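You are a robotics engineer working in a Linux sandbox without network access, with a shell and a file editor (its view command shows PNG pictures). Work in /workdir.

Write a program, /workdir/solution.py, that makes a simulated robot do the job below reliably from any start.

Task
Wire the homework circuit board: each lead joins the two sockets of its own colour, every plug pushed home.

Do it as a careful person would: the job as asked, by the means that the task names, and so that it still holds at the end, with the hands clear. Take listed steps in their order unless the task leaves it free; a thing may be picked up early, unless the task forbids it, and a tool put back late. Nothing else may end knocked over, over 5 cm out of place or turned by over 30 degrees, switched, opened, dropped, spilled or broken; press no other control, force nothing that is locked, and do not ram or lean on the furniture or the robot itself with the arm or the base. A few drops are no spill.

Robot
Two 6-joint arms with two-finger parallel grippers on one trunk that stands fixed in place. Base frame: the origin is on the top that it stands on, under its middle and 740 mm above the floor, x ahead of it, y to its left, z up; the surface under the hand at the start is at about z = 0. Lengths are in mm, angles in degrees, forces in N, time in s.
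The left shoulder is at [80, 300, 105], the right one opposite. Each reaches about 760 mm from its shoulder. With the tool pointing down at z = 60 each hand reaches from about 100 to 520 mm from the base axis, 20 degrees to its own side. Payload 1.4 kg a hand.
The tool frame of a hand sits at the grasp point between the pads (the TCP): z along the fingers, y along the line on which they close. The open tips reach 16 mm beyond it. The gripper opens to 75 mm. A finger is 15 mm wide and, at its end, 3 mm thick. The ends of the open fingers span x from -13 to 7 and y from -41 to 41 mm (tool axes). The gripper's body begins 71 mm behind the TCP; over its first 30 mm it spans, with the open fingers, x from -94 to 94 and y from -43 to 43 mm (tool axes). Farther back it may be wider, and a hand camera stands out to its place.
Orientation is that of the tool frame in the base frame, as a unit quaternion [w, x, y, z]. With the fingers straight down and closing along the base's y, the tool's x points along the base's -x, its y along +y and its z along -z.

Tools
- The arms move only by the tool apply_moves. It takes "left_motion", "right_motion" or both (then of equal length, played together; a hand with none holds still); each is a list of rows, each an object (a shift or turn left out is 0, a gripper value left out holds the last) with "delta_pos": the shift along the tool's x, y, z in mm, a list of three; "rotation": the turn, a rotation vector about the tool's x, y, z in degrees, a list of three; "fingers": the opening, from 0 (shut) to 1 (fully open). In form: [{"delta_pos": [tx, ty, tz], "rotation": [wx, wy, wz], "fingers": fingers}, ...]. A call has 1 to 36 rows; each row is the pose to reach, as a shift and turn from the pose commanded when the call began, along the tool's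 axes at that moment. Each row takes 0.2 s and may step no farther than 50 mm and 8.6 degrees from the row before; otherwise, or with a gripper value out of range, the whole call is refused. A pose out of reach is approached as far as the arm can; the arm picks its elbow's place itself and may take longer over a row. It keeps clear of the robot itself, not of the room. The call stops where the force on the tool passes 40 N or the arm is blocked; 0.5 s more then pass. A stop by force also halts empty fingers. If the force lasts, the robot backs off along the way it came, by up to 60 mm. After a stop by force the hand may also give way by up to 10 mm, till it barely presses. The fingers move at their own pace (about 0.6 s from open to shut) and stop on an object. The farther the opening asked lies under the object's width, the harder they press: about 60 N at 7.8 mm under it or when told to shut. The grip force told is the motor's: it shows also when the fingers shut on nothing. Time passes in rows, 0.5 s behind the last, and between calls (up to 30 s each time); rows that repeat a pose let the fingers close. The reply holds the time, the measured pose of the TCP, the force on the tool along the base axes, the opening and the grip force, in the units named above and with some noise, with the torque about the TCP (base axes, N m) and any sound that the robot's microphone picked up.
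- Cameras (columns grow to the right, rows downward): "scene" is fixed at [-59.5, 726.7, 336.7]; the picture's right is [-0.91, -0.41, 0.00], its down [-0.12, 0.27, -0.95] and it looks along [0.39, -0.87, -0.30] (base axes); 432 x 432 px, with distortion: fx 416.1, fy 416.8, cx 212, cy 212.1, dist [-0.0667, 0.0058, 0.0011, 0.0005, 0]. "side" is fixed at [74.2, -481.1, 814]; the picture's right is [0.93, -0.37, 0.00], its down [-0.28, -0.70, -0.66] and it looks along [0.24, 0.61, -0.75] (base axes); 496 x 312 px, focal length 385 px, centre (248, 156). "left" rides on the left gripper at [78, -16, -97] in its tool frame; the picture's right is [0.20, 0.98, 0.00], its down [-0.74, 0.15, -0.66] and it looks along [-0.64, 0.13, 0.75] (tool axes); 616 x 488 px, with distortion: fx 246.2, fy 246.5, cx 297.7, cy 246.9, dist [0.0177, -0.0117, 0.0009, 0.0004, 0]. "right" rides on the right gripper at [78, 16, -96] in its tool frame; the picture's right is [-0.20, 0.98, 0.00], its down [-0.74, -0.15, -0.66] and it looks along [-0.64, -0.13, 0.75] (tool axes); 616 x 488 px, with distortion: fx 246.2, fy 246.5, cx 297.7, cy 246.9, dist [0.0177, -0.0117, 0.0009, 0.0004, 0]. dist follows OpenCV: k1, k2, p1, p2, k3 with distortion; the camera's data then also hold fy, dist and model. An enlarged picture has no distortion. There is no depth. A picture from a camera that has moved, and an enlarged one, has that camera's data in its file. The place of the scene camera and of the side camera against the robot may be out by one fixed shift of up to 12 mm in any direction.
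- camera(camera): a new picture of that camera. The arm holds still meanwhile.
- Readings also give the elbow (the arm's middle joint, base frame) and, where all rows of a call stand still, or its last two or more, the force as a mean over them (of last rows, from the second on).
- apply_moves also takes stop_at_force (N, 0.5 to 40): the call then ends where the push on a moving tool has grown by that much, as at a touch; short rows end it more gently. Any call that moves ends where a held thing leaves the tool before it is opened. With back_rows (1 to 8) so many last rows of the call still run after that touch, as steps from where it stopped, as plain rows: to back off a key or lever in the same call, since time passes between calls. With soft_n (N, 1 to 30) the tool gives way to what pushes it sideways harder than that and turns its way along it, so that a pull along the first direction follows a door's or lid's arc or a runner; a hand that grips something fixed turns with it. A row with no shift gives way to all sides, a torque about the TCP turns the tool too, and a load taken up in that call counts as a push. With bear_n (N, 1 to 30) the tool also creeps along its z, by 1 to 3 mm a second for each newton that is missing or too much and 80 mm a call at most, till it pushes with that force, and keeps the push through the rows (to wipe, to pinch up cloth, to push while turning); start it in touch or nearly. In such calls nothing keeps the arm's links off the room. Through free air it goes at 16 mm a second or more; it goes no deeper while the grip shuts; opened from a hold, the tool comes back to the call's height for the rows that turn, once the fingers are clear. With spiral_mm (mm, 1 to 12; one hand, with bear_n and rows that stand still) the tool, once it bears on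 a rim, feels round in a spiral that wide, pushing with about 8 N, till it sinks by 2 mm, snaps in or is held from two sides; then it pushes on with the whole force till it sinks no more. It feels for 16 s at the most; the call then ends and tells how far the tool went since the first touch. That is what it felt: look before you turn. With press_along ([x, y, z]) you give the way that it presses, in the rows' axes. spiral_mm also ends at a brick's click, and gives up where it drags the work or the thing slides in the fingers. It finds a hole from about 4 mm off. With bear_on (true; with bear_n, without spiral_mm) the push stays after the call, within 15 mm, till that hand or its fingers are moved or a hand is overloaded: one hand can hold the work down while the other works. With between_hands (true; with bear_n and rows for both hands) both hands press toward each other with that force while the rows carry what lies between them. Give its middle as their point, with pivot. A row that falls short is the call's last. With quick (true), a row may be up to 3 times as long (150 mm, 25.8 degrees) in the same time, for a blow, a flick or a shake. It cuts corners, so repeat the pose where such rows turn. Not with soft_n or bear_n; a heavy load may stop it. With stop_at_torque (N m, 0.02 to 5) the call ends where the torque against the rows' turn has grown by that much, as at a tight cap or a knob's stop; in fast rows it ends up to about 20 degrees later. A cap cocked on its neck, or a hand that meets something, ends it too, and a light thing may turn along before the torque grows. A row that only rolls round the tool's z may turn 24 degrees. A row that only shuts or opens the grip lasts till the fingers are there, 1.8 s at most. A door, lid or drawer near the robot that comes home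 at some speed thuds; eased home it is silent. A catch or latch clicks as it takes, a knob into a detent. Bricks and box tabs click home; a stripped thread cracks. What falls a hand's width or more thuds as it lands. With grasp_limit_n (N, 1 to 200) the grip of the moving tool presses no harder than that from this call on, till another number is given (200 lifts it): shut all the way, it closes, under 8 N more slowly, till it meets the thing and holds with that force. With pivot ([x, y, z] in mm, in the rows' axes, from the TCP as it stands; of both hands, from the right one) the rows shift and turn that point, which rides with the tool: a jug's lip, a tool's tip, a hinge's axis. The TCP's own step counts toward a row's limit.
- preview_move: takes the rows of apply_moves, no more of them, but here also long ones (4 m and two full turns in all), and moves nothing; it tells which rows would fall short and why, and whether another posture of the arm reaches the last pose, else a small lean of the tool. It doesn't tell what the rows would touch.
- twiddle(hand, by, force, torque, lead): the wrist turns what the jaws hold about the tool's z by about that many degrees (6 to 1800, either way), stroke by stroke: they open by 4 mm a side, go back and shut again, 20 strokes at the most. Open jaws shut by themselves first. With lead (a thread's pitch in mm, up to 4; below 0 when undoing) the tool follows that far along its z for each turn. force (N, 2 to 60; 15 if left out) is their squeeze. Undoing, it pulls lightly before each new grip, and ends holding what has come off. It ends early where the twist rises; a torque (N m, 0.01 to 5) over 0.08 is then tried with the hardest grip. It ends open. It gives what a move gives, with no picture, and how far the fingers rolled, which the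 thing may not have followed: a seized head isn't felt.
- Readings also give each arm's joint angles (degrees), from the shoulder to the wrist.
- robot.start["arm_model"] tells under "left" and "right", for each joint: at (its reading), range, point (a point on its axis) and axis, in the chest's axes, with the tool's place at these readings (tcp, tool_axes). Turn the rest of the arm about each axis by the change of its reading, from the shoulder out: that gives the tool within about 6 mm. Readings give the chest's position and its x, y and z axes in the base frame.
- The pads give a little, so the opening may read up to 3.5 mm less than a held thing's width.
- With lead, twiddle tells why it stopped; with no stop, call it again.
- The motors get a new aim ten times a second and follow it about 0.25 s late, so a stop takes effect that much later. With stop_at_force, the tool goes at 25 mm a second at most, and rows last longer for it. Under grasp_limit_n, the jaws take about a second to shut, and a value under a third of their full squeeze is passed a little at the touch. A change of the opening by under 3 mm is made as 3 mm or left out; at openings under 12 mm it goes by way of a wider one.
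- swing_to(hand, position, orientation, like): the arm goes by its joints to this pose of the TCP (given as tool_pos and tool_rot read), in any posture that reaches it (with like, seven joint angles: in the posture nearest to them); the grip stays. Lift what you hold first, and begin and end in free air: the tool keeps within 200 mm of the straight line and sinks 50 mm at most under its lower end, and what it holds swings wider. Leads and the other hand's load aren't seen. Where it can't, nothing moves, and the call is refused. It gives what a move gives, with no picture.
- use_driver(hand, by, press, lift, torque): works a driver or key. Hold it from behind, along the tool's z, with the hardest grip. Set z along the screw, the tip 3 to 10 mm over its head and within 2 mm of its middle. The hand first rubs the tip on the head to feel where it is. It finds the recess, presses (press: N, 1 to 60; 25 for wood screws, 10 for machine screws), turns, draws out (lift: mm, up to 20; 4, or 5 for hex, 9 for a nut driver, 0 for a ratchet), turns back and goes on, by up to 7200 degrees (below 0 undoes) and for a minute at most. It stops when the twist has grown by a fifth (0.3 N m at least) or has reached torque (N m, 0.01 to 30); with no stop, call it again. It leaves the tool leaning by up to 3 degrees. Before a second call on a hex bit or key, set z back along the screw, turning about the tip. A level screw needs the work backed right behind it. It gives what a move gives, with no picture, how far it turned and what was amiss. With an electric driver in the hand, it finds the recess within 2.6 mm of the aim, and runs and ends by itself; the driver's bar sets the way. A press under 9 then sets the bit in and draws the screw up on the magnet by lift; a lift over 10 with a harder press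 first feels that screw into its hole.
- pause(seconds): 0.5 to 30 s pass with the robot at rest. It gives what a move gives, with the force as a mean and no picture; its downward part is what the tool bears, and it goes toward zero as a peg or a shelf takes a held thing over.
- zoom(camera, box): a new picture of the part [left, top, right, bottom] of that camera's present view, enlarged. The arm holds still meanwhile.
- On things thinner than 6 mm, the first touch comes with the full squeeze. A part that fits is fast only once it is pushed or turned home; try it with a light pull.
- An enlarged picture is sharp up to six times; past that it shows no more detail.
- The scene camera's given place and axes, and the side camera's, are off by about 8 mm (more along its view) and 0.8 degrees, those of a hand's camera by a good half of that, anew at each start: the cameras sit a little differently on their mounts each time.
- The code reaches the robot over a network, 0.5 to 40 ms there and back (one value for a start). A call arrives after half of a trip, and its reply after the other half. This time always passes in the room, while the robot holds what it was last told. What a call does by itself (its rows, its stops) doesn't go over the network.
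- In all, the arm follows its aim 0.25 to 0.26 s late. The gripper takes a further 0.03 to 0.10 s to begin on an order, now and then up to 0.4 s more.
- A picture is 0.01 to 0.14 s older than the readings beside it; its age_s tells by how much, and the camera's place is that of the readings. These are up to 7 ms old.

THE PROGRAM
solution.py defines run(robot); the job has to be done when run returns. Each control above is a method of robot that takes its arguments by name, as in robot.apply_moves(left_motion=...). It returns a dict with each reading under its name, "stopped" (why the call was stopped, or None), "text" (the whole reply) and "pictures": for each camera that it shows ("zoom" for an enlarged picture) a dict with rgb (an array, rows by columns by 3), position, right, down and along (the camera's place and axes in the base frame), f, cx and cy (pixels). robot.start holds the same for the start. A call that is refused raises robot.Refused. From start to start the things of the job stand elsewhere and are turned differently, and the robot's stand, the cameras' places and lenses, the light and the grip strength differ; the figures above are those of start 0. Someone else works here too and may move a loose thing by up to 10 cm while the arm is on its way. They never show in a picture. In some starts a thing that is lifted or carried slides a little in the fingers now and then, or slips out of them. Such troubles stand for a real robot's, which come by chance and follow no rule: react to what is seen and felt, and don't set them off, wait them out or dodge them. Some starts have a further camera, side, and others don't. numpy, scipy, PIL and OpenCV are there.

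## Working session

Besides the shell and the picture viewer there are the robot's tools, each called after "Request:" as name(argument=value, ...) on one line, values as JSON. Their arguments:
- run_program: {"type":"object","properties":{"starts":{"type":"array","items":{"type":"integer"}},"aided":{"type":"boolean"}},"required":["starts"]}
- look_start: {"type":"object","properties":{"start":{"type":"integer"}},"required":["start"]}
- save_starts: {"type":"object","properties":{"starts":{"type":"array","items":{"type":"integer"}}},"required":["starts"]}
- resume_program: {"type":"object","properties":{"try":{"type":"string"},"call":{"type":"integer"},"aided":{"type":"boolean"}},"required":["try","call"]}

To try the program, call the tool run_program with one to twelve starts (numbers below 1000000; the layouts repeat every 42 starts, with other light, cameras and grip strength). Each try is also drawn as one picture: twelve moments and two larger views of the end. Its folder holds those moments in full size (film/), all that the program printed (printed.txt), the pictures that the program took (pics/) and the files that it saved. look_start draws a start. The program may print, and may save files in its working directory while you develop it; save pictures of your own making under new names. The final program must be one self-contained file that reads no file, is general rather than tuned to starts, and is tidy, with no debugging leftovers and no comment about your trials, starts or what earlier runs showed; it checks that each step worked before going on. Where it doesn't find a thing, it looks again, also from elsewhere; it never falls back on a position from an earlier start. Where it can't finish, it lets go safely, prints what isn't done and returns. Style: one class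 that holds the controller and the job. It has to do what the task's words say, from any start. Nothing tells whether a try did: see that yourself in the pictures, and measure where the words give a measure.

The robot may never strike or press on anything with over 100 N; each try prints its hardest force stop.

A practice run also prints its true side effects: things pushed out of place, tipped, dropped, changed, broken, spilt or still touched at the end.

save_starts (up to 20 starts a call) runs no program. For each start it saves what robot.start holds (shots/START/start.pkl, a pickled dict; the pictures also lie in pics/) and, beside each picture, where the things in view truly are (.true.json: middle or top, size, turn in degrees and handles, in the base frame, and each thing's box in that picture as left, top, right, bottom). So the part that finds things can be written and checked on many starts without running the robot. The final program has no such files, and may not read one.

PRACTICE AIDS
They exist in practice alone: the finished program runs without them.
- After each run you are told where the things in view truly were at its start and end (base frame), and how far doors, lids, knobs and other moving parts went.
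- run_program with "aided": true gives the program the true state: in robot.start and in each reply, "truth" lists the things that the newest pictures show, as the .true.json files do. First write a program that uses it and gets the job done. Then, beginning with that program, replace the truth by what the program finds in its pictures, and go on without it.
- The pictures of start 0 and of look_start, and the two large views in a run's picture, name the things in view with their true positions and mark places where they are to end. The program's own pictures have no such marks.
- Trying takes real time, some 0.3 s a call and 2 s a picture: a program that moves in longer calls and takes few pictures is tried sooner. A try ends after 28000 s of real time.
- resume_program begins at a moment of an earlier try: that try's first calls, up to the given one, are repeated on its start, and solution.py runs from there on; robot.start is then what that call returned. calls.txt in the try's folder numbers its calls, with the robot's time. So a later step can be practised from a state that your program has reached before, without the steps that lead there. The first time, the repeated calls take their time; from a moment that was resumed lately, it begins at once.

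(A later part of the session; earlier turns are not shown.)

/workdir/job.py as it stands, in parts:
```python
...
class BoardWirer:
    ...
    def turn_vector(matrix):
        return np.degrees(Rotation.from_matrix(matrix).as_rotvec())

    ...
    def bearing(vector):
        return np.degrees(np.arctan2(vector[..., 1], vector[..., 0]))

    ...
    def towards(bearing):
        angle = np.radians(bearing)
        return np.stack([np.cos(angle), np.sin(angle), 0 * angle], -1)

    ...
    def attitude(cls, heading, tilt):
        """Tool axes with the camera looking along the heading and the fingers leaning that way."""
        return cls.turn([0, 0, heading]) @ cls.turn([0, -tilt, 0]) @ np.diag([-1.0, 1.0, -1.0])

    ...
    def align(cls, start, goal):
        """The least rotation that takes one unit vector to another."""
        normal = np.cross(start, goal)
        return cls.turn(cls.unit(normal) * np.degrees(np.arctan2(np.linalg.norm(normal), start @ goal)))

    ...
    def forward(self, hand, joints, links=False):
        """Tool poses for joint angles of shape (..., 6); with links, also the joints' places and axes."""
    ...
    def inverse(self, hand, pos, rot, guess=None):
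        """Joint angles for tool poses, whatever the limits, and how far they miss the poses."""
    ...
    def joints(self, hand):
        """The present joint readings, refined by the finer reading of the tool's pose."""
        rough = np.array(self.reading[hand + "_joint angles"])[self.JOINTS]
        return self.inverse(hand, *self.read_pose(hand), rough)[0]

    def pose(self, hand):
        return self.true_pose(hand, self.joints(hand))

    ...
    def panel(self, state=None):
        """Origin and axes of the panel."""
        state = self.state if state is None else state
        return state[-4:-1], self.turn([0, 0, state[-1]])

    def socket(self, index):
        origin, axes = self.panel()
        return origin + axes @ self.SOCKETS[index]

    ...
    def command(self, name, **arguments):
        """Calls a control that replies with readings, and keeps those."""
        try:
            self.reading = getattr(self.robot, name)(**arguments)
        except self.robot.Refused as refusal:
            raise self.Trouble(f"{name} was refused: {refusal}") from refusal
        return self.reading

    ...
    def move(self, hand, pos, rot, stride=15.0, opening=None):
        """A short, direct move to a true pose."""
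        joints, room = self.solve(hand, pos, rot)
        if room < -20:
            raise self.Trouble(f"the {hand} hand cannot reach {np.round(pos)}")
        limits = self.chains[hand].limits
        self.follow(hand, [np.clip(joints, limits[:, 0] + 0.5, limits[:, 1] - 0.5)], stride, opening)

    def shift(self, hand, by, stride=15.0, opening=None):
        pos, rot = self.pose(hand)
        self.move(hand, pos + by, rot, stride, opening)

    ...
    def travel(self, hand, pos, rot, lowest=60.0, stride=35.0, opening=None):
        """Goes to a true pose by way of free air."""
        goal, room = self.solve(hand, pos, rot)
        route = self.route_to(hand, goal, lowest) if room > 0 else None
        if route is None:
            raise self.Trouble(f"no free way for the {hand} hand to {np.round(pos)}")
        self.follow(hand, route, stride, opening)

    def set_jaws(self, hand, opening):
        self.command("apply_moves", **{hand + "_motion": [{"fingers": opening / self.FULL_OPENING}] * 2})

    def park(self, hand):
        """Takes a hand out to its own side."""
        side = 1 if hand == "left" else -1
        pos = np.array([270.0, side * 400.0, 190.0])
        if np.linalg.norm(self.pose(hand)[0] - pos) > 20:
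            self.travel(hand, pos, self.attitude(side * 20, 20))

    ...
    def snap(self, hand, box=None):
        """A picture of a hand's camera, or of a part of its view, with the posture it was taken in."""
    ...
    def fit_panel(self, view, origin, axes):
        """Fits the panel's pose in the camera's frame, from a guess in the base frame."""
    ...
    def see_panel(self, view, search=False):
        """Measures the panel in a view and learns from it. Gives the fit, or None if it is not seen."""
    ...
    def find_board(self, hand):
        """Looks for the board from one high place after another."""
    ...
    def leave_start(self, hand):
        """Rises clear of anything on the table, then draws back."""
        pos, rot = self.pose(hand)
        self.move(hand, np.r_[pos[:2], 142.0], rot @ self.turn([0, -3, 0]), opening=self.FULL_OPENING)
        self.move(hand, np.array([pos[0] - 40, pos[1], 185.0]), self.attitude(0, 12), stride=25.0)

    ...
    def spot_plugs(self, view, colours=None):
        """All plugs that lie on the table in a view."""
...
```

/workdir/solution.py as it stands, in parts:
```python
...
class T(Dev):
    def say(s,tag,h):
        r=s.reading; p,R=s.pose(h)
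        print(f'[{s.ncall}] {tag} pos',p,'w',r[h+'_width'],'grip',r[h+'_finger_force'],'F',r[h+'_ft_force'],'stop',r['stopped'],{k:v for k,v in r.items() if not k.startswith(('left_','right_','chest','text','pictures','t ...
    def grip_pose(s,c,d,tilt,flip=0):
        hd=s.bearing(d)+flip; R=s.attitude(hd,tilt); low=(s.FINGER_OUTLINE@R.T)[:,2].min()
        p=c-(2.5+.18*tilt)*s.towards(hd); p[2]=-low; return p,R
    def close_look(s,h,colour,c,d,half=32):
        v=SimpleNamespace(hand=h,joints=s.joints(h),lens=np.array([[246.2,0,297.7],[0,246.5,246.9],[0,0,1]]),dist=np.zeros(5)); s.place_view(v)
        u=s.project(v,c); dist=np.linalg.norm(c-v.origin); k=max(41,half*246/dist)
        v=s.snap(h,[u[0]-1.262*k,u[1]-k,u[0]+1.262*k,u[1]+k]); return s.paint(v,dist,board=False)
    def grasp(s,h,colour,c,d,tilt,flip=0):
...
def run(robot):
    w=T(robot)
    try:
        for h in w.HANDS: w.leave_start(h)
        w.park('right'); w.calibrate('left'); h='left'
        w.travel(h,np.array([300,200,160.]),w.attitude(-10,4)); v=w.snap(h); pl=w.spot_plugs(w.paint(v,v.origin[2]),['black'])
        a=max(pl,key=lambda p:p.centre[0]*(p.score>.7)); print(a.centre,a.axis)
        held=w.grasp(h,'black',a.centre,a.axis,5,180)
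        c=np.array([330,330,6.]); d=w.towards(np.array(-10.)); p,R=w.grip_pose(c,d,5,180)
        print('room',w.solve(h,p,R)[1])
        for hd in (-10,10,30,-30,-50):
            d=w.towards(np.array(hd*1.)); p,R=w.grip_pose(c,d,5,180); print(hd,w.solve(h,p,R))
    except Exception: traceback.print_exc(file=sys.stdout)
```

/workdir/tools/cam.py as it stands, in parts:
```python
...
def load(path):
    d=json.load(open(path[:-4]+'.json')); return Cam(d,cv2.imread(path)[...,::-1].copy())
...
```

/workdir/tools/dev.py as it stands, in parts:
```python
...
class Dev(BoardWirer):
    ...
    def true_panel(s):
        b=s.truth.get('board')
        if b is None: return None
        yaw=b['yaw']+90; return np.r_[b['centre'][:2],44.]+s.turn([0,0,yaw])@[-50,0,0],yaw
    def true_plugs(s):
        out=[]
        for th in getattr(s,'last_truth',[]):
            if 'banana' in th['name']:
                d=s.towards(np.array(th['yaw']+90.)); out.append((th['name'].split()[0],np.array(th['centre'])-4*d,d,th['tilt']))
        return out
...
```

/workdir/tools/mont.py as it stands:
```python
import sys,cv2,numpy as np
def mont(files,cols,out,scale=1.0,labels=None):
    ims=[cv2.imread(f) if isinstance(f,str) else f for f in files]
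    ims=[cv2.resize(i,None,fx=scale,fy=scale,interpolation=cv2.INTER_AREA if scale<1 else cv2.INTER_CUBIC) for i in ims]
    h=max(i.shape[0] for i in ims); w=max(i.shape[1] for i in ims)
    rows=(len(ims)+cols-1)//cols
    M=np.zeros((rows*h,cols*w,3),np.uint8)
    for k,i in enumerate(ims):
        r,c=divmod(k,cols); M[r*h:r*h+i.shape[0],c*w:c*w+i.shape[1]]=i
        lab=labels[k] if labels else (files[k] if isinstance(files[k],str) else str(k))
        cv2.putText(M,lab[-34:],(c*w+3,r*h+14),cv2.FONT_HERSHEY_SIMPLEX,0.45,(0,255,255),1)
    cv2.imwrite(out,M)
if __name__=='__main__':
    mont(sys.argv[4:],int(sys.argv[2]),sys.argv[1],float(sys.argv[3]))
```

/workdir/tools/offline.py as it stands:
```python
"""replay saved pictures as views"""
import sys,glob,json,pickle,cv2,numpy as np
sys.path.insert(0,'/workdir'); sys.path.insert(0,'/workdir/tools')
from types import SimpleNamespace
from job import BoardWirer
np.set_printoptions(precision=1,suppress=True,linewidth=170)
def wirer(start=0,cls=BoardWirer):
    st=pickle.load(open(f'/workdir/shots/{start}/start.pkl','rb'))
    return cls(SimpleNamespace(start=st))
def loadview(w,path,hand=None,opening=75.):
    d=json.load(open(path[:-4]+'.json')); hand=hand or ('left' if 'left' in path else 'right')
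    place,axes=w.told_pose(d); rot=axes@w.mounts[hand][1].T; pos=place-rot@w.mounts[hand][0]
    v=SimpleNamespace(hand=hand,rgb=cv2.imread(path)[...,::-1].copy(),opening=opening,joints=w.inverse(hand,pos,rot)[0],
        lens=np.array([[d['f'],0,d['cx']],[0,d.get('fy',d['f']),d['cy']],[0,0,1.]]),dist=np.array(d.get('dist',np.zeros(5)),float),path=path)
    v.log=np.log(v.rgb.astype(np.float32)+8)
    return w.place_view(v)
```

```bash
cd /workdir && python3 - <<'E'
s=open('solution.py').read()
s=s[:s.index("        held=w.grasp(h,'black'")]+'''        held=w.grasp(h,'black',a.centre,a.axis,0,0)
        c=np.array([370,320,6.]); d=w.towards(np.array(0.)); p,R=w.grip_pose(c,d,0,0)
        w.travel(h,p+[0,0,30],R,stride=20); w.move(h,p+[0,0,4],R,stride=8)
        w.command('apply_moves',left_motion=[{}]*6,bear_n=3,press_along=(R.T@[0,0,-1]).tolist()); w.say('down',h)
        w.close_look(h,'black',c,d); w.set_jaws(h,26); w.close_look(h,'black',c,d); w.shift(h,[0,0,45.]); w.set_jaws(h,60)
        v=w.close_look(h,'black',c,d,60); a=min(w.spot_plugs(v,['black']),key=lambda q:np.linalg.norm(q.centre-c)); print('laid',a.centre,w.bearing(a.axis))
        held=w.grasp(h,'black',a.centre,a.axis,35,0)
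        def ins(gap):
            o,A=w.panel(); R=w.attitude(w.state[-1],35); R=w.align(R@held[1],A[:,0])@R
            return w.socket(3)-A[:,0]*(gap+30)-R@held[0],R
        w.travel(h,*ins(35),stride=20)
        for gap in (12,12):
            v=w.snap(h); f=w.see_panel(v); print('fit',f and (f.support,f.rims),w.state[-4:]); w.move(h,*ins(gap),stride=8)
            P,Q=w.pose(h); o,A=w.panel(); print('tip',(P+Q@(held[0]+30*held[1])-w.socket(3))@A)
        w.close_look(h,'black',P+Q@held[0],Q@held[1])
        w.move(h,*ins(3),stride=5); w.say('near',h)
        for k in range(3):
            r=w.command('apply_moves',left_motion=[{}]*8,bear_n=(8,18,28)[k],press_along=held[1].tolist(),**({'spiral_mm':4} if k==0 else {})); w.say('push',h); print(r['text'][:400])
            P,Q=w.pose(h); print('tip',(P+Q@(held[0]+30*held[1])-w.socket(3))@A)
            v=w.snap(h); f=w.fit_panel(v,*w.panel()); 
            if f: print('panel moved',(v.origin+v.axes@f.origin-o)@A,w.bearing(v.axes@f.axes[:,0])-w.state[-1])
            print(w.true_panel(),[(a,b,s_,t) for a,b,s_,t in w.true_plugs() if a=='black'])
        w.set_jaws(h,26); w.shift(h,np.array([-20,0,50.])); w.set_jaws(h,70); w.close_look(h,'black',w.socket(3)-14*A[:,0],d,50); w.snap(h)
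        print(w.true_panel(),[(a,b,s_,t) for a,b,s_,t in w.true_plugs() if a=='black'])
    except Exception: traceback.print_exc(file=sys.stdout)
'''
open('solution.py','w').write(s)
E
```

```text
(no output)
```

Request:
run_program(starts=[0], aided=true)

```text
start 0: the program ran to its end; ended at 86 s after 68 calls; force stops 0; side effects: circuit board is still touched; picture: runs/010_start0/film.png
truly, at the start (base frame, mm): yellow test lead middle [212.0, 104.0, 6.0]; yellow banana plug middle [201.0, 231.0, 6.0], turned -1.0 degrees; yellow banana plug middle [242.0, 230.0, 6.0], turned -1.0 degrees; blue test lead middle [286.0, 86.0, 4.0]; blue banana plug middle [271.0, 212.0, 6.0], turned 0.0 degrees; blue banana plug middle [312.0, 212.0, 6.0], turned 0.0 degrees; red test lead middle [391.0, -26.0, 4.0]; black test lead middle [352.0, 93.0, 4.0]; black banana plug middle [346.0, 212.0, 6.0], turned -3.0 degrees; black banana plug middle [386.0, 210.0, 6.0], turned -3.0 degrees; homework circuit board middle [520.0, 115.0, 62.0], turned -82.0 degrees; yellow fish t-shirt middle [476.0, 628.0, 32.0], its own corners (two of the hem, then the upper outer ends) [[458.0, 619.0, 21.0], [479.0, 613.0, 1.0], [495.0, 688.0, 1.0], [500.0, 523.0, 8.0]], the middle of its top edge [538.0, 624.0, 1.0], 19% lying open
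truly, at the end (base frame, mm): yellow test lead middle [220.0, 94.0, 7.0]; yellow banana plug middle [201.0, 231.0, 6.0], turned -1.0 degrees; yellow banana plug middle [251.0, 204.0, 6.0], turned 11.0 degrees; blue test lead middle [284.0, 93.0, 3.0]; blue banana plug middle [270.0, 212.0, 8.0], turned 6.0 degrees; blue banana plug middle [318.0, 226.0, 6.0], turned -7.0 degrees; red test lead middle [391.0, -26.0, 4.0]; red banana plug middle [300.0, -99.0, 6.0], turned 122.0 degrees; red banana plug middle [279.0, -64.0, 6.0], turned 122.0 degrees; black test lead middle [309.0, 167.0, 18.0]; black banana plug middle [374.0, 187.0, 7.0], turned -109.0 degrees; black banana plug middle [462.0, 132.0, 45.0], turned -86.0 degrees; homework circuit board middle [529.0, 118.0, 62.0], turned -84.0 degrees
 {"left joints allow a turn about the tool's z of": [150.0, -90.0], 'the left tool went since the first touch': [11.1, 2.6, 1.6]}
time_s: 78.0
left_tool_pos: [444.3, 120.9, 61.8]
left_tool_rot: [0.285, -0.049, 0.957, 0.004]
left_ft_force: [2.6, -1.5, -0.9]
left_mean force: [-11.2, 2.05, 4.93]
left_ft_torque: [0.04, 0.05, 0.01]
left_width: 10.9
left_finger_force: 60.3
left_joint angles: [28.7, 17.1, 0.0, 102.1, 31.9, 107.0, 30.2]
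left_elbow: [145.9, 252.9, 356.9]
right_tool_pos: [270.6, -400.5, 189.8]
right_tool_rot: [0.169, 
tip [ 9.3  0.9 -0.5]
panel moved [1.2 0.9 0.1] 0.25183359947825146
(array([470.5, 108. ,  44. ]), 8.0) [('black', array([370.2, 188.2,   7. ]), array([ 1. , -0.3, -0. ]), 84), ('black', array([449. , 125.7,  45. ]), array([1. , 0.1, 0. ]), 89)]
[60] push pos [438.2 126.5  59.2] w 10.9 grip 60.1 F [-14.7, -0.3, 5.6] stop None {"left joints allow a turn about the tool's z of": [150.0, -90.0]}
time_s: 80.2
left_tool_pos: [448.6, 122.9, 63.0]
left_tool_rot: [0.239, -0.045, 0.97, 0.007]
left_ft_force: [-14.7, -0.3, 5.6]
left_mean force: [-13.38, 1.65, 2.89]
left_ft_torque: [0.04, -0.91, 0.44]
left_width: 10.9
left_finger_force: 60.1
left_joint angles: [27.1, 21.5, 0.0, 94.2, 40.2, 104.0, 29.4]
left_elbow: [164.0, 247.1, 350.9]
right_tool_pos: [270.6, -400.5, 189.8]
right_tool_rot: [0.169,
tip [12.1  2.1 -1.4]
panel moved [4.1 2.  1.3] 0.3426418533028457
(array([471.5, 108. ,  44. ]), 8.0) [('black', array([370.2, 188.2,   7. ]), array([ 1. , -0.3, -0. ]), 84), ('black', array([450. , 125.8,  48. ]), array([1. , 0.1, 0. ]), 87)]
[62] push pos [450.6 130.9  67.3] w 10.9 grip 60.0 F [-19.5, 0.4, 12.0] stop None {"left joints allow a turn about the tool's z of": [150.0, -90.0]}
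time_s: 82.3
left_tool_pos: [461.1, 127.9, 70.1]
left_tool_rot: [0.193, -0.03, 0.981, 0.014]
left_ft_force: [-19.5, 0.4, 12.0]
left_mean force: [-21.79, 1.95, 8.3]
left_ft_torque: [-0.11, -1.01, 0.36]
left_width: 10.9
left_finger_force: 60.0
left_joint angles: [25.0, 27.7, 0.0, 82.5, 50.4, 101.3, 26.6]
left_elbow: [189.0, 239.9, 339.0]
right_tool_pos: [270.6, -400.5, 189.8]
right_tool_rot: [0.169,
tip [23.3  4.5  3.8]
(array([482.4, 110.9,  44. ]), 7.0) [('black', array([370.2, 188.2,   7. ]), array([ 1. , -0.3, -0. ]), 84), ('black', array([460. , 131.2,  57. ]), array([ 1. , -0.1, -0. ]), 82)]
(array([479.3, 112.8,  44. ]), 6.0) [('black', array([370.2, 188.3,   7. ]), array([ 0.9, -0.3, -0. ]), 84), ('black', array([458. , 131.7,  45. ]), array([1. , 0.1, 0. ]), 89)]
```

```bash
cd /workdir && grep -v '^\(left_\|right_\|time_s\)' runs/010_start0/printed.txt | sed 's/{"left joints allow[^]]*\]//' | cut -c1-200 | head -40; ls runs/010_start0/pics/*zoom.png | wc -l; python3 tools/mont.py viz/m.png 4 0.62 runs/010_start0/pics/*zoom.png $(ls runs/010_start0/pics/*left.png | tail -6)
```

```text
[376.4 207.3   5.7] [0. 1. 0.]
hover [374.8 209.7   5.3] 88.46312937279788 1.2318362 1.0
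[24] above pos [374.8 206.4  34.6] w 25.8 grip 0.1 F [0.9, -0.4, 1.5] stop None }
[25] 5 above pos [374.7 207.3  21.4] w 25.8 grip 0.1 F [0.4, -0.5, 1.3] stop None }
want [374.7 207.2  16. ]
[26] bear pos [375.2 207.3  16.8] w 25.8 grip 0.3 F [0.9, -0.5, 5.8] stop None }
l
touch [374.8 209.4   5.5] 93.71533212387527 0.7741935483870968 in tool [-2.1  0.7 10.8] [-99.6   9.2   1.8]
[28] closed pos [369.2 207.3  16.6] w 11.2 grip 59.9 F [-1.0, -0.6, 5.6] stop None }
[30] lifted pos [373.8 206.6  47.4] w 11.2 grip 59.5 F [0.5, 0.4, -1.8] stop None }
truth [('black', array([344.8, 208. ,   6. ]), np.float64(87.0), 90), ('black', array([383.9, 206. ,  36. ]), np.float64(89.0), 90)]
[34] down pos [368.4 320.8  17.5] w 11.2 grip 59.6 F [2.0, 0.0, 4.1] stop None }
laid [369.1 319.8   6.4] 34.17375564461819
hover [370.2 322.7   5.6] 29.074986742476355 1.0530843 0.7741935483870968
[43] above pos [363.6 316.6  36.1] w 26.2 grip 0.1 F [1.6, -0.7, 1.6] stop None }
[44] 5 above pos [362.6 319.3  21.1] w 26.2 grip 0.0 F [-4.6, -0.7, -0.5] stop None }
want [362.5 318.4  16.5]
[45] bear pos [362.5 318.8  17. ] w 26.2 grip 1.2 F [-3.2, -1.8, 6.4] stop None }
touch [366.6 320.2   5.8] 32.74516019754284 0.6774193548387096 in tool [ 3.  -0.7 11.4] [-81.1   6.6  58.1]
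[47] closed pos [362.4 320.7  16.8] w 10.9 grip 59.7 F [-1.7, 0.0, 2.9] stop None }
[49] lifted pos [361.  319.5  49.2] w 10.9 grip 59.8 F [0.9, -0.6, -2.5] stop None }
truth [('black', array([367. , 198.4,   7. ]), np.float64(-6.000000000000001), 84), ('black', array([376.5, 319.1,  37. ]), np.float64(28.0), 89)]
fit (246, array([24, 24, 15, 14, 24, 24, 24, 24])) [461.  108.   43.5   8.5]
tip [-14.2  -0.1  -1.7]
fit (235, array([24, 24, 19, 10, 24, 24, 24, 18])) [460.2 106.   43.5   8.3]
tip [-11.    0.    0.4]
[57] near pos [420.4 121.5  54.5] w 10.9 grip 60.0 F [-1.9, 0.5, -1.0] stop None }
[58] push pos [434.1 124.7  57. ] w 10.9 grip 60.3 F [2.6, -1.5, -0.9] stop stopped in row 8 (left hand): it sank and bears again, or is held from two sides; the commanded pose is now the measured one
tip [ 9.3  0.9 -0.5]
panel moved [1.2 0.9 0.1] 0.25183359947825146
(array([470.5, 108. ,  44. ]), 8.0) [('black', array([370.2, 188.2,   7. ]), array([ 1. , -0.3, -0. ]), 84), ('black', array([449. , 125.7,  45. ]), array([1. , 0.1, 0. ]), 89)]
[60] push pos [438.2 126.5  59.2] w 10.9 grip 60.1 F [-14.7, -0.3, 5.6] stop None }
tip [12.1  2.1 -1.4]
panel moved [4.1 2.  1.3] 0.3426418533028457
(array([471.5, 108. ,  44. ]), 8.0) [('black', array([370.2, 188.2,   7. ]), array([ 1. , -0.3, -0. ]), 84), ('black', array([450. , 125.8,  48. ]), array([1. , 0.1, 0. ]), 87)]
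[62] push pos [450.6 130.9  67.3] w 10.9 grip 60.0 F [-19.5, 0.4, 12.0] stop None }
tip [23.3  4.5  3.8]
(array([482.4, 110.9,  44. ]), 7.0) [('black', array([370.2, 188.2,   7. ]), array([ 1. , -0.3, -0. ]), 84), ('black', array([460. , 131.2,  57. ]), array([ 1. , -0.1, -0. ]), 82)]
(array([479.3, 112.8,  44. ]), 6.0) [('black', array([370.2, 188.3,   7. ]), array([ 0.9, -0.3, -0. ]), 84), ('black', array([458. , 131.7,  45. ]), array([1. , 0.1, 0. ]), 89)]
13
```

View /workdir/viz/m.png

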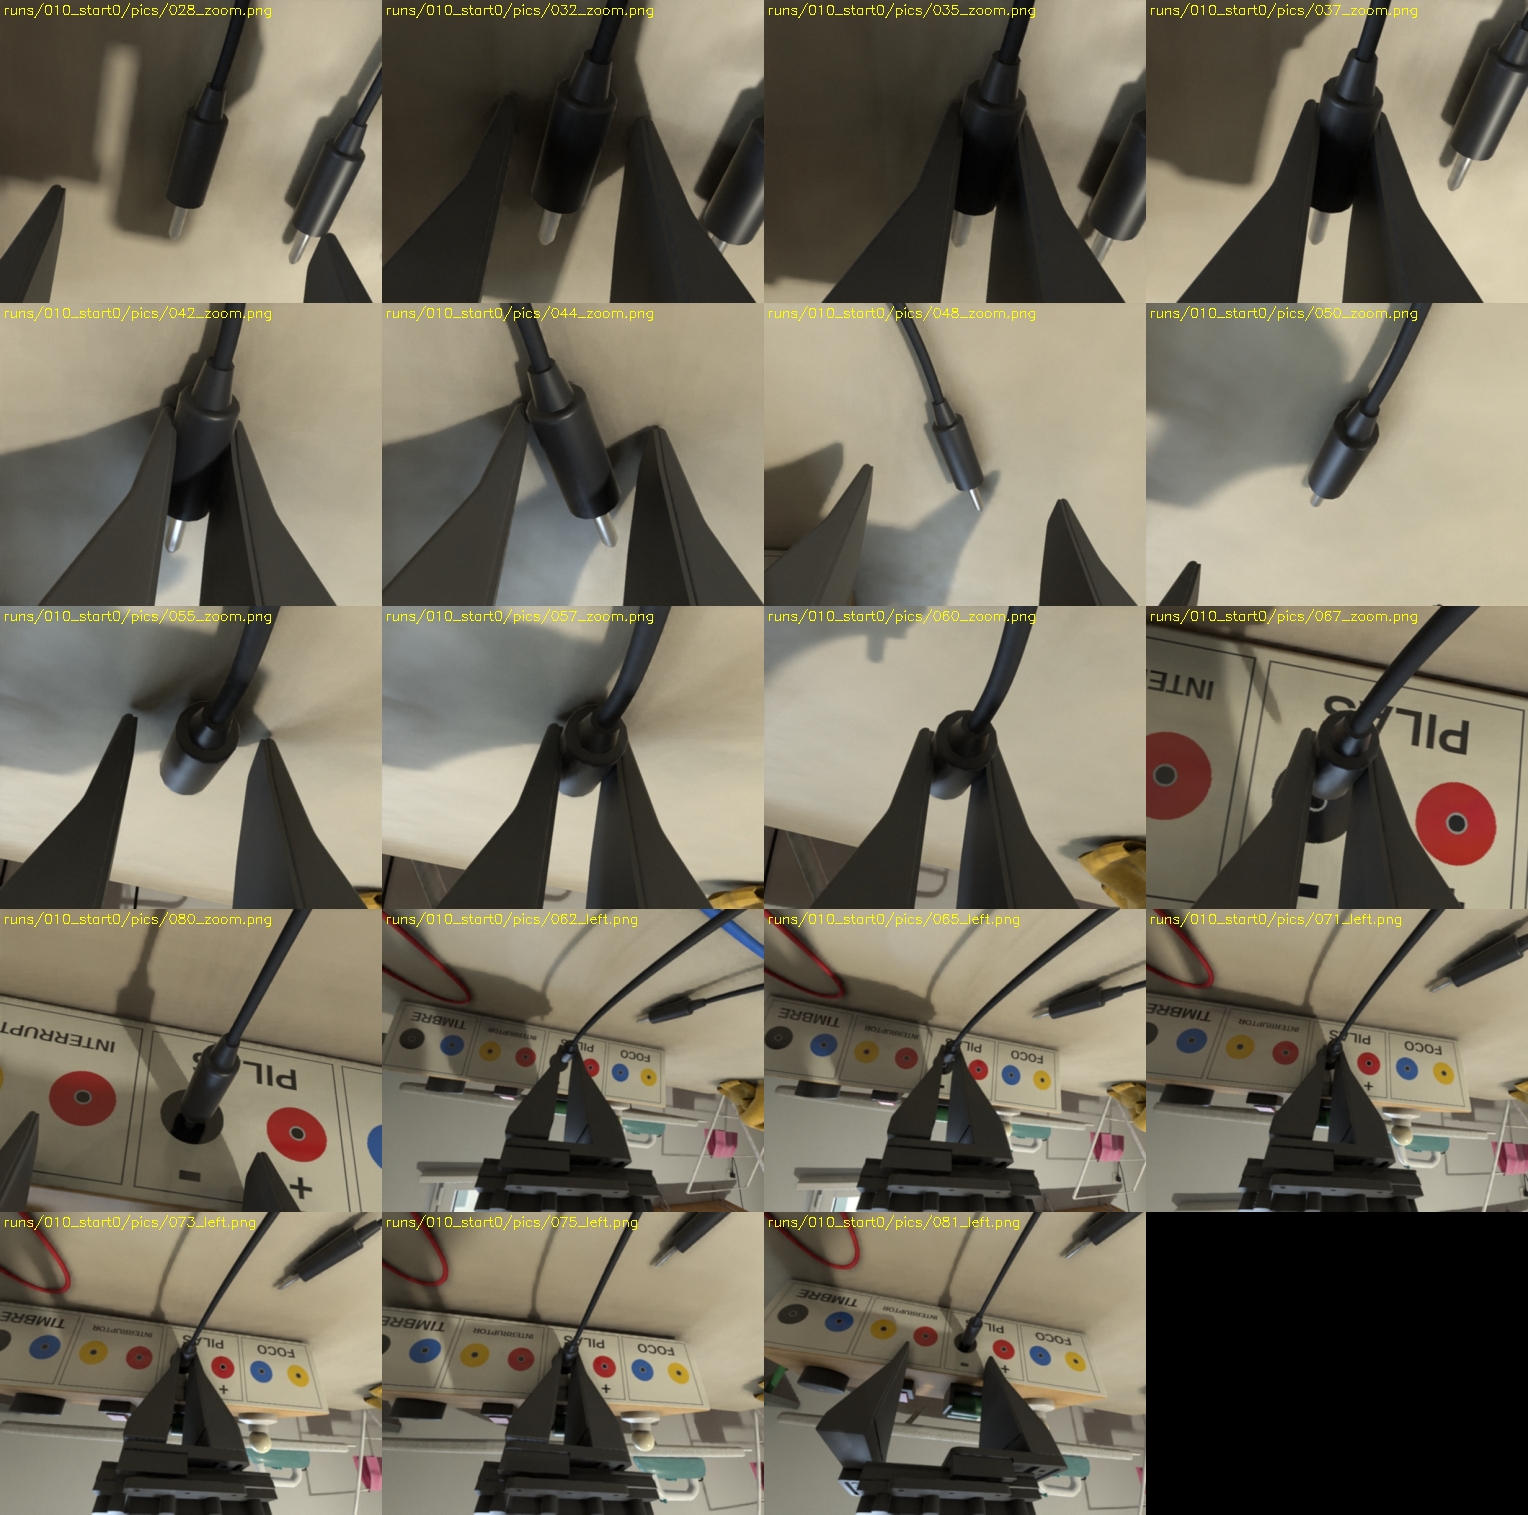

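View /workdir/runs/010_start0/film.png

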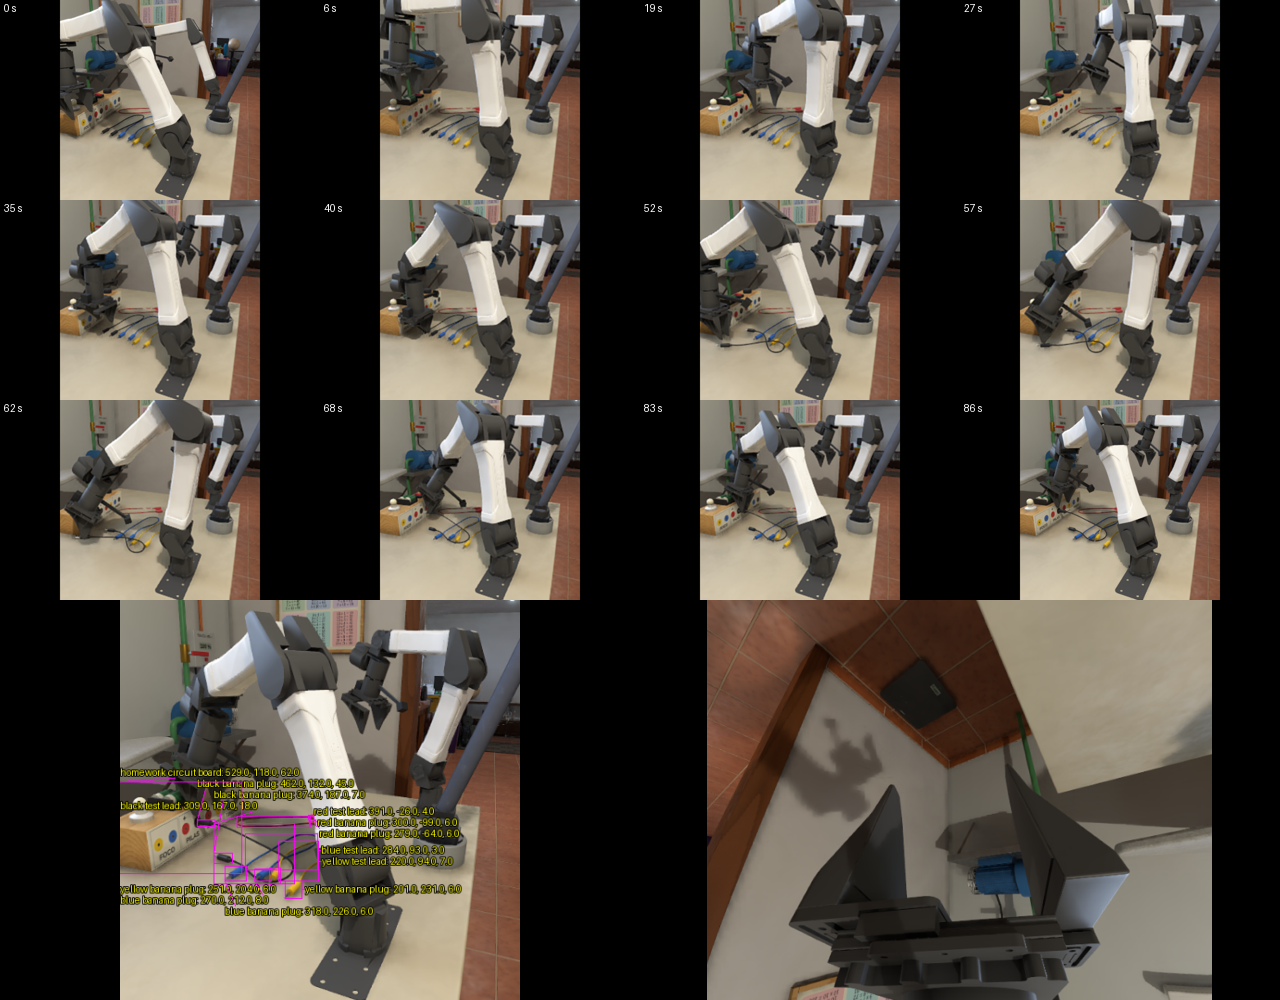

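```bash
cd /workdir && cp solution.py tools/exp010.py && cat > solution.py <<'E'
import sys; sys.path.insert(0,'/workdir/tools')
from dev import *
def run(robot):
    w=Dev(robot); log=[]
    try:
        for h in w.HANDS: w.leave_start(h)
        h='left'; rng=np.random.default_rng(0)
        for tilt,pos in ((30,[370,390,40.]),(0,[280,400,40.])):
            w.travel(h,np.array(pos),w.attitude(10,tilt),opening=0.)
            w.command('pause',seconds=1)
            aim=w.joints(h); base=aim.copy()
            def go(q,n=4):
                nonlocal aim
                o,A=w.forward(h,aim); P,R=w.forward(h,np.linspace(aim,q,n+1)[1:])
                rows=[{'delta_pos':a.tolist(),'rotation':b.tolist()} for a,b in zip((P-o)@A,w.turn_vector(A.T@R))]
                r=w.command('apply_moves',left_motion=rows+rows[-1:]*3); aim=q.copy()
                log.append((tilt,aim.copy(),w.joints(h),r['left_ft_force'],r.get('left_mean force'),r['left_ft_torque'],r['stopped']))
                if r['stopped']: print(r['stopped']); aim=w.joints(h)
            for k in range(8): go(base+rng.uniform(-1,1,6)*[1,.5,.5,.5,2,2])
            P,R=w.forward(h,base)
            for dz in (10,20,25,30,35,40,50,60):
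                q=w.inverse(h,P-[0,0,dz],R,base)[0]; go(q)
            for k in range(16): go(q+rng.uniform(-1,1,6)*[1,.7,.7,3,4,4])
            go(base)
        v=w.snap(h)
        w.park('left'); w.find_board('right')
        o,A=w.panel(); w.travel('right',o*[1,1,0]+A@[-110,-120,260.],w.attitude(30,33)); w.snap('right')
    except Exception: traceback.print_exc(file=sys.stdout)
    pickle.dump(log,open('log.pkl','wb'))
E
```

```text
(no output)
```

Request:
run_program(starts=[0,3])

```text
start 0: the program ran to its end; ended at 137 s after 80 calls; force stops 16, the hardest at 56 N; side effects: none; picture: runs/011_start0/film.png
truly, at the start (base frame, mm): yellow test lead middle [212.0, 104.0, 6.0]; yellow banana plug middle [201.0, 231.0, 6.0], turned -1.0 degrees; yellow banana plug middle [242.0, 230.0, 6.0], turned -1.0 degrees; blue test lead middle [286.0, 86.0, 4.0]; blue banana plug middle [271.0, 212.0, 6.0], turned 0.0 degrees; blue banana plug middle [312.0, 212.0, 6.0], turned 0.0 degrees; red test lead middle [391.0, -26.0, 4.0]; black test lead middle [352.0, 93.0, 4.0]; black banana plug middle [346.0, 212.0, 6.0], turned -3.0 degrees; black banana plug middle [386.0, 210.0, 6.0], turned -3.0 degrees; homework circuit board middle [520.0, 115.0, 62.0], turned -82.0 degrees; yellow fish t-shirt middle [476.0, 628.0, 32.0], its own corners (two of the hem, then the upper outer ends) [[458.0, 619.0, 21.0], [479.0, 613.0, 1.0], [495.0, 688.0, 1.0], [500.0, 523.0, 8.0]], the middle of its top edge [538.0, 624.0, 1.0], 19% lying open
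truly, at the end (base frame, mm): yellow test lead middle [212.0, 104.0, 6.0]; yellow banana plug middle [201.0, 231.0, 6.0], turned -1.0 degrees; yellow banana plug middle [242.0, 230.0, 6.0], turned -1.0 degrees; blue test lead middle [286.0, 86.0, 4.0]; blue banana plug middle [271.0, 212.0, 6.0], turned 0.0 degrees; blue banana plug middle [312.0, 212.0, 6.0], turned 0.0 degrees; red test lead middle [391.0, -26.0, 4.0]; red banana plug middle [300.0, -99.0, 6.0], turned 122.0 degrees; red banana plug middle [279.0, -64.0, 6.0], turned 122.0 degrees; black test lead middle [352.0, 93.0, 4.0]; black banana plug middle [346.0, 212.0, 6.0], turned -3.0 degrees; black banana plug middle [386.0, 210.0, 6.0], turned -3.0 degrees; homework circuit board middle [520.0, 115.0, 62.0], turned -82.0 degrees; yellow fish t-shirt middle [476.0, 628.0, 32.0], its own corners (two of the hem, then the upper outer ends) [[458.0, 619.0, 21.0], [479.0, 613.0, 1.0], [495.0, 688.0, 1.0], [500.0, 523.0, 8.0]], the middle of its top edge [538.0, 624.0, 1.0], 19% lying open
ts limit at 44 N (the readings are from after the stop); the commanded pose is now the measured one
stopped in row 5 (left hand): the force on the tool passed its limit at 46 N (the readings are from after the stop); the commanded pose is now the measured one
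stopped in row 5 (left hand): the force on the tool passed its limit at 45 N (the readings are from after the stop); the commanded pose is now the measured one
stopped in row 4 (left hand): the force on the tool passed its limit at 49 N (the readings are from after the stop); the commanded pose is now the measured one
stopped in row 4 (left hand): the force on the tool passed its limit at 55 N (the readings are from after the stop); the commanded pose is now the measured one
stopped in row 4 (left hand): the force on the tool passed its limit at 48 N (the readings are from after the stop); the commanded pose is now the measured one
stopped in row 4 (left hand): the force on the tool passed its limit at 49 N (the readings are from after the stop); the commanded pose is now the measured one
stopped in row 4 (left hand): the force on the tool passed its limit at 50 N (the readings are from after the stop); the commanded pose is now the measured one
stopped in row 4 (left hand): the force on the tool passed its limit at 51 N (the readings are from after the stop); the commanded pose is now the measured one
stopped in row 4 (left hand): the force on the tool passed its limit at 51 N (the readings are from after the stop); the commanded pose is now the measured one
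stopped in row 4 (left hand): the force on the tool passed its limit at 54 N (the readings are from after the stop); the commanded pose is now the measured one
stopped in row 4 (left hand): the force on the tool passed its limit at 56 N (the readings are from after the stop); the commanded pose is now the measured one
stopped in row 4 (left hand): the force on the tool passed its limit at 55 N (the readings are from after the stop); the commanded pose is now the measured one
stopped in row 4 (left hand): the force on the tool passed its limit at 50 N (the readings are from after the stop); the commanded pose is now the measured one
stopped in row 4 (left hand): the force on the tool passed its limit at 49 N (the readings are from after the stop); the commanded pose is now the measured one
stopped in row 4 (left hand): the force on the tool passed its limit at 50 N (the readings are from after the stop); the commanded pose is now the measured one

start 3: the program ran to its end; ended at 137 s after 80 calls; force stops 16, the hardest at 57 N; side effects: none; picture: runs/011_start3/film.png
truly, at the start (base frame, mm): yellow test lead middle [226.0, 56.0, 5.0]; yellow banana plug middle [201.0, 182.0, 6.0], turned 2.0 degrees; yellow banana plug middle [243.0, 184.0, 6.0], turned 2.0 degrees; blue test lead middle [272.0, 121.0, 5.0]; blue banana plug middle [290.0, 248.0, 6.0], turned -19.0 degrees; blue banana plug middle [327.0, 235.0, 6.0], turned -19.0 degrees; red test lead middle [381.0, -256.0, 5.0]; red banana plug middle [264.0, -263.0, 6.0], turned 84.0 degrees; red banana plug middle [269.0, -223.0, 6.0], turned 84.0 degrees; black test lead middle [354.0, 41.0, 3.0]; black banana plug middle [331.0, 158.0, 6.0], turned 4.0 degrees; black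 banana plug middle [372.0, 161.0, 6.0], turned 4.0 degrees; homework circuit board middle [476.0, 68.0, 62.0], turned -96.0 degrees; yellow fish t-shirt middle [476.0, 578.0, 32.0], its own corners (two of the hem, then the upper outer ends) [[458.0, 569.0, 21.0], [479.0, 563.0, 1.0], [495.0, 638.0, 1.0], [500.0, 473.0, 8.0]], the middle of its top edge [538.0, 574.0, 1.0], 19% lying open
truly, at the end (base frame, mm): yellow test lead middle [226.0, 56.0, 5.0]; yellow banana plug middle [201.0, 182.0, 6.0], turned 2.0 degrees; yellow banana plug middle [243.0, 184.0, 6.0], turned 2.0 degrees; blue test lead middle [272.0, 121.0, 5.0]; blue banana plug middle [290.0, 248.0, 6.0], turned -19.0 degrees; blue banana plug middle [327.0, 235.0, 6.0], turned -19.0 degrees; red test lead middle [381.0, -256.0, 5.0]; red banana plug middle [264.0, -263.0, 6.0], turned 84.0 degrees; red banana plug middle [269.0, -223.0, 6.0], turned 84.0 degrees; black test lead middle [354.0, 41.0, 3.0]; black banana plug middle [331.0, 158.0, 6.0], turned 4.0 degrees; black banana plug middle [372.0, 161.0, 6.0], turned 4.0 degrees; homework circuit board middle [476.0, 68.0, 62.0], turned -96.0 degrees; yellow fish t-shirt middle [476.0, 578.0, 32.0], its own corners (two of the hem, then the upper outer ends) [[458.0, 569.0, 21.0], [479.0, 563.0, 1.0], [495.0, 638.0, 1.0], [500.0, 473.0, 8.0]], the middle of its top edge [538.0, 574.0, 1.0], 19% lying open
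ts limit at 42 N (the readings are from after the stop); the commanded pose is now the measured one
stopped in row 5 (left hand): the force on the tool passed its limit at 44 N (the readings are from after the stop); the commanded pose is now the measured one
stopped in row 5 (left hand): the force on the tool passed its limit at 44 N (the readings are from after the stop); the commanded pose is now the measured one
stopped in row 5 (left hand): the force on the tool passed its limit at 48 N (the readings are from after the stop); the commanded pose is now the measured one
stopped in row 4 (left hand): the force on the tool passed its limit at 52 N (the readings are from after the stop); the commanded pose is now the measured one
stopped in row 4 (left hand): the force on the tool passed its limit at 47 N (the readings are from after the stop); the commanded pose is now the measured one
stopped in row 4 (left hand): the force on the tool passed its limit at 46 N (the readings are from after the stop); the commanded pose is now the measured one
stopped in row 4 (left hand): the force on the tool passed its limit at 48 N (the readings are from after the stop); the commanded pose is now the measured one
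stopped in row 4 (left hand): the force on the tool passed its limit at 56 N (the readings are from after the stop); the commanded pose is now the measured one
stopped in row 4 (left hand): the force on the tool passed its limit at 53 N (the readings are from after the stop); the commanded pose is now the measured one
stopped in row 4 (left hand): the force on the tool passed its limit at 48 N (the readings are from after the stop); the commanded pose is now the measured one
stopped in row 4 (left hand): the force on the tool passed its limit at 51 N (the readings are from after the stop); the commanded pose is now the measured one
stopped in row 4 (left hand): the force on the tool passed its limit at 54 N (the readings are from after the stop); the commanded pose is now the measured one
stopped in row 4 (left hand): the force on the tool passed its limit at 57 N (the readings are from after the stop); the commanded pose is now the measured one
stopped in row 4 (left hand): the force on the tool passed its limit at 49 N (the readings are from after the stop); the commanded pose is now the measured one
stopped in row 4 (left hand): the force on the tool passed its limit at 48 N (the readings are from after the stop); the commanded pose is now the measured one
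```

```bash
cd /workdir && python3 - <<'E'
import sys; sys.path.insert(0,'/workdir/tools')
from offline import *
np.set_printoptions(precision=2,suppress=True,linewidth=170)
for s in (0,3):
    w=wirer(s); log=pickle.load(open(f'runs/011_start{s}/log.pkl','rb'))
    D=[];T=[];G=[]
    for k,(tilt,aim,q,F,Fm,M,stop) in enumerate(log):
        p,R,pl,ax=w.forward('left',q,links=True)
        tau=np.cross(ax,(p-pl)/1000)@np.array(F)+ax@np.array(M)
        if s==0 and (k in range(6,18) or k in range(39,50)): print(k,'dq',aim-q,'tau',-tau,'F',np.array(F),'dp',w.forward('left',aim)[0]-p,'S' if stop else '')
        if not stop and (tilt==30 or k<47) and not any(l[-1] for l in log[:k]): D.append(np.radians(aim-q)); T.append(-tau); G.append(tilt)
    D=np.array(D);T=np.array(T)
    for j in range(6):
        A=np.c_[D[:,j],np.ones(len(D))]; c=np.linalg.lstsq(A,T[:,j],rcond=None)[0]; print(s,j,c,np.std(A@c-T[:,j]).round(2),np.std(T[:,j]).round(2),len(D))
E
```

```text
6 dq [ 0.09  0.04  0.17  0.1  -0.22  0.28] tau [-0.35  0.26  0.5   0.27  0.16 -0.07] F [ 1.2 -0.9  0.6] dp [-1.   -1.69 -1.26] 
7 dq [ 0.11 -0.39 -0.03  0.04 -0.46  0.15] tau [ 0.05 -0.23 -0.26 -0.09 -0.04 -0.  ] F [-0.1  0.1 -0.7] dp [ 0.95 -1.88  2.23] 
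8 dq [ 0.12 -0.09  0.21 -0.1  -0.08  0.02] tau [-0.29  0.44  0.54  0.16  0.16 -0.05] F [ 0.6 -0.8  1.5] dp [-0.4 -1.1 -0.5] 
9 dq [ 0.11 -0.09  0.29 -0.18 -0.05  0.13] tau [ 0.09  0.14  0.08 -0.03 -0.03  0.  ] F [-0.3  0.2  0.6] dp [-0.6 -1.1 -0.8] 
10 dq [ 0.16  0.45  0.7  -1.25 -0.08  0.06] tau [ 0.11  1.52  1.26  0.19  0.04 -0.04] F [-1.1  0.   5.3] dp [ 0.4 -1.1 -4.3] 
11 dq [ 0.26  1.11  1.2  -2.3  -0.01  0.15] tau [-0.12  2.8   2.42  0.39  0.08 -0.01] F [-1.4 -0.8  9.9] dp [ 0.6 -1.5 -8.9] 
12 dq [ 0.18  1.81  1.55 -3.13  0.03  0.17] tau [-0.06  3.28  2.11 -0.13  0.09 -0.02] F [-4.4 -1.4 12.5] dp [  0.4  -1.  -13.2] 
13 dq [ 0.11  2.57  1.95 -4.13 -0.1   0.12] tau [ 0.21  4.33  2.21 -0.63 -0.05  0.01] F [-8.2 -1.6 17.2] dp [  0.5  -0.9 -17.8] 
14 dq [ 0.08  4.18  2.45 -5.86 -0.16  0.08] tau [ 0.12  6.41  3.53 -0.67  0.06 -0.05] F [-11.1  -2.8  25.2] dp [  1.   -0.7 -26.2] 
15 dq [ 0.18  5.48  3.28 -8.15 -0.02  0.16] tau [ 0.04  8.15  4.52 -0.89  0.16 -0.05] F [-13.8  -3.7  32.5] dp [  1.8  -0.7 -33.8] 
16 dq [ -0.63   7.33   3.83 -11.49   3.07  -3.37] tau [-0.37  0.97  0.14 -0.52  0.26 -0.09] F [-2.9 -2.   4.7] dp [  3.69  16.89 -41.28] S
17 dq [  0.36   6.52   3.71 -10.39  -0.46  -0.89] tau [-0.02  1.25  0.39 -0.51  0.03 -0.08] F [-3.3 -1.2  5.8] dp [  7.21  -0.49 -38.16] S
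39 dq [ 0.12 -0.16 -0.24  0.16 -0.16 -0.1 ] tau [ 0.07  0.14  0.27  0.08 -0.04  0.02] F [0.4 0.5 0.6] dp [ 1.16 -0.49  1.53] 
40 dq [ 0.09 -0.04  0.11 -0.   -0.05  0.4 ] tau [-0.07  0.17  0.14 -0.02  0.02 -0.02] F [ 0.1 -0.3  0.7] dp [-0.25 -0.99 -0.21] 
41 dq [ 0.26 -0.05  0.16 -0.14  0.11  0.14] tau [ 0.28  0.1   0.05 -0.06 -0.16  0.01] F [-0.5  0.9  0.5] dp [ 0.1 -0.9 -0.4] 
42 dq [ 0.22 -0.1   0.22 -0.15  0.11  0.22] tau [-0.03  0.05  0.24  0.16  0.02  0.  ] F [0.7 0.2 0. ] dp [-0.2 -0.9 -0.4] 
43 dq [ 0.22 -0.    0.11 -0.1   0.    0.1 ] tau [ 0.15  0.1   0.03 -0.11 -0.11  0.03] F [-0.4  0.5  0.7] dp [ 0.2 -1.  -0.4] 
44 dq [ 0.19  0.4   0.47 -0.76  0.04  0.19] tau [ 0.05  0.77  0.85  0.09 -0.04  0.02] F [0.6 0.5 3. ] dp [-0.  -0.9 -3.6] 
45 dq [ 0.18  0.86  1.1  -1.85  0.04  0.18] tau [ 0.02  1.83  1.89  0.1  -0.05  0.04] F [1.1 0.7 7.3] dp [-0.1 -0.9 -8.2] 
46 dq [ 0.3   1.4   1.73 -3.01  0.04  0.19] tau [ 0.04  2.72  2.64 -0.21 -0.06 -0.02] F [ 1.3  0.6 11.9] dp [  0.1  -1.4 -13.1] 
47 dq [ 0.21  2.51  2.72 -5.09 -0.07  0.1 ] tau [-0.23  4.51  4.41 -0.25 -0.05  0.04] F [ 2.5  0.3 19.4] dp [  0.2  -1.2 -22. ] 
48 dq [ 0.12  3.89  3.53 -7.1  -0.26  0.01] tau [-0.12  5.85  4.77 -1.11 -0.15  0.02] F [-0.2 -0.5 26.2] dp [  0.4  -1.2 -31.2] 
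49 dq [ 0.25  4.02  3.43 -6.05 -3.69  1.34] tau [ 0.62  5.62  4.64 -1.14 -0.67  0.17] F [-1.4  2.4 25.8] dp [  0.84 -13.46 -30.48] 
0 0 [-10.13   0.03] 0.19 0.19 16
0 1 [83.83  0.41] 0.29 2.54 16
0 2 [77.55  0.07] 0.44 1.45 16
0 3 [6.7  0.11] 0.24 0.38 16
0 4 [-1.61  0.03] 0.09 0.09 16
0 5 [ 6.26 -0.04] 0.03 0.03 16
3 0 [86.86 -0.25] 0.23 0.27 16
3 1 [82.16  0.22] 0.29 2.53 16
3 2 [74.89  0.42] 0.29 1.37 16
3 3 [7.28 0.05] 0.14 0.34 16
3 4 [ 6.58 -0.01] 0.1 0.11 16
3 5 [ 1.48 -0.  ] 0.05 0.05 16
```

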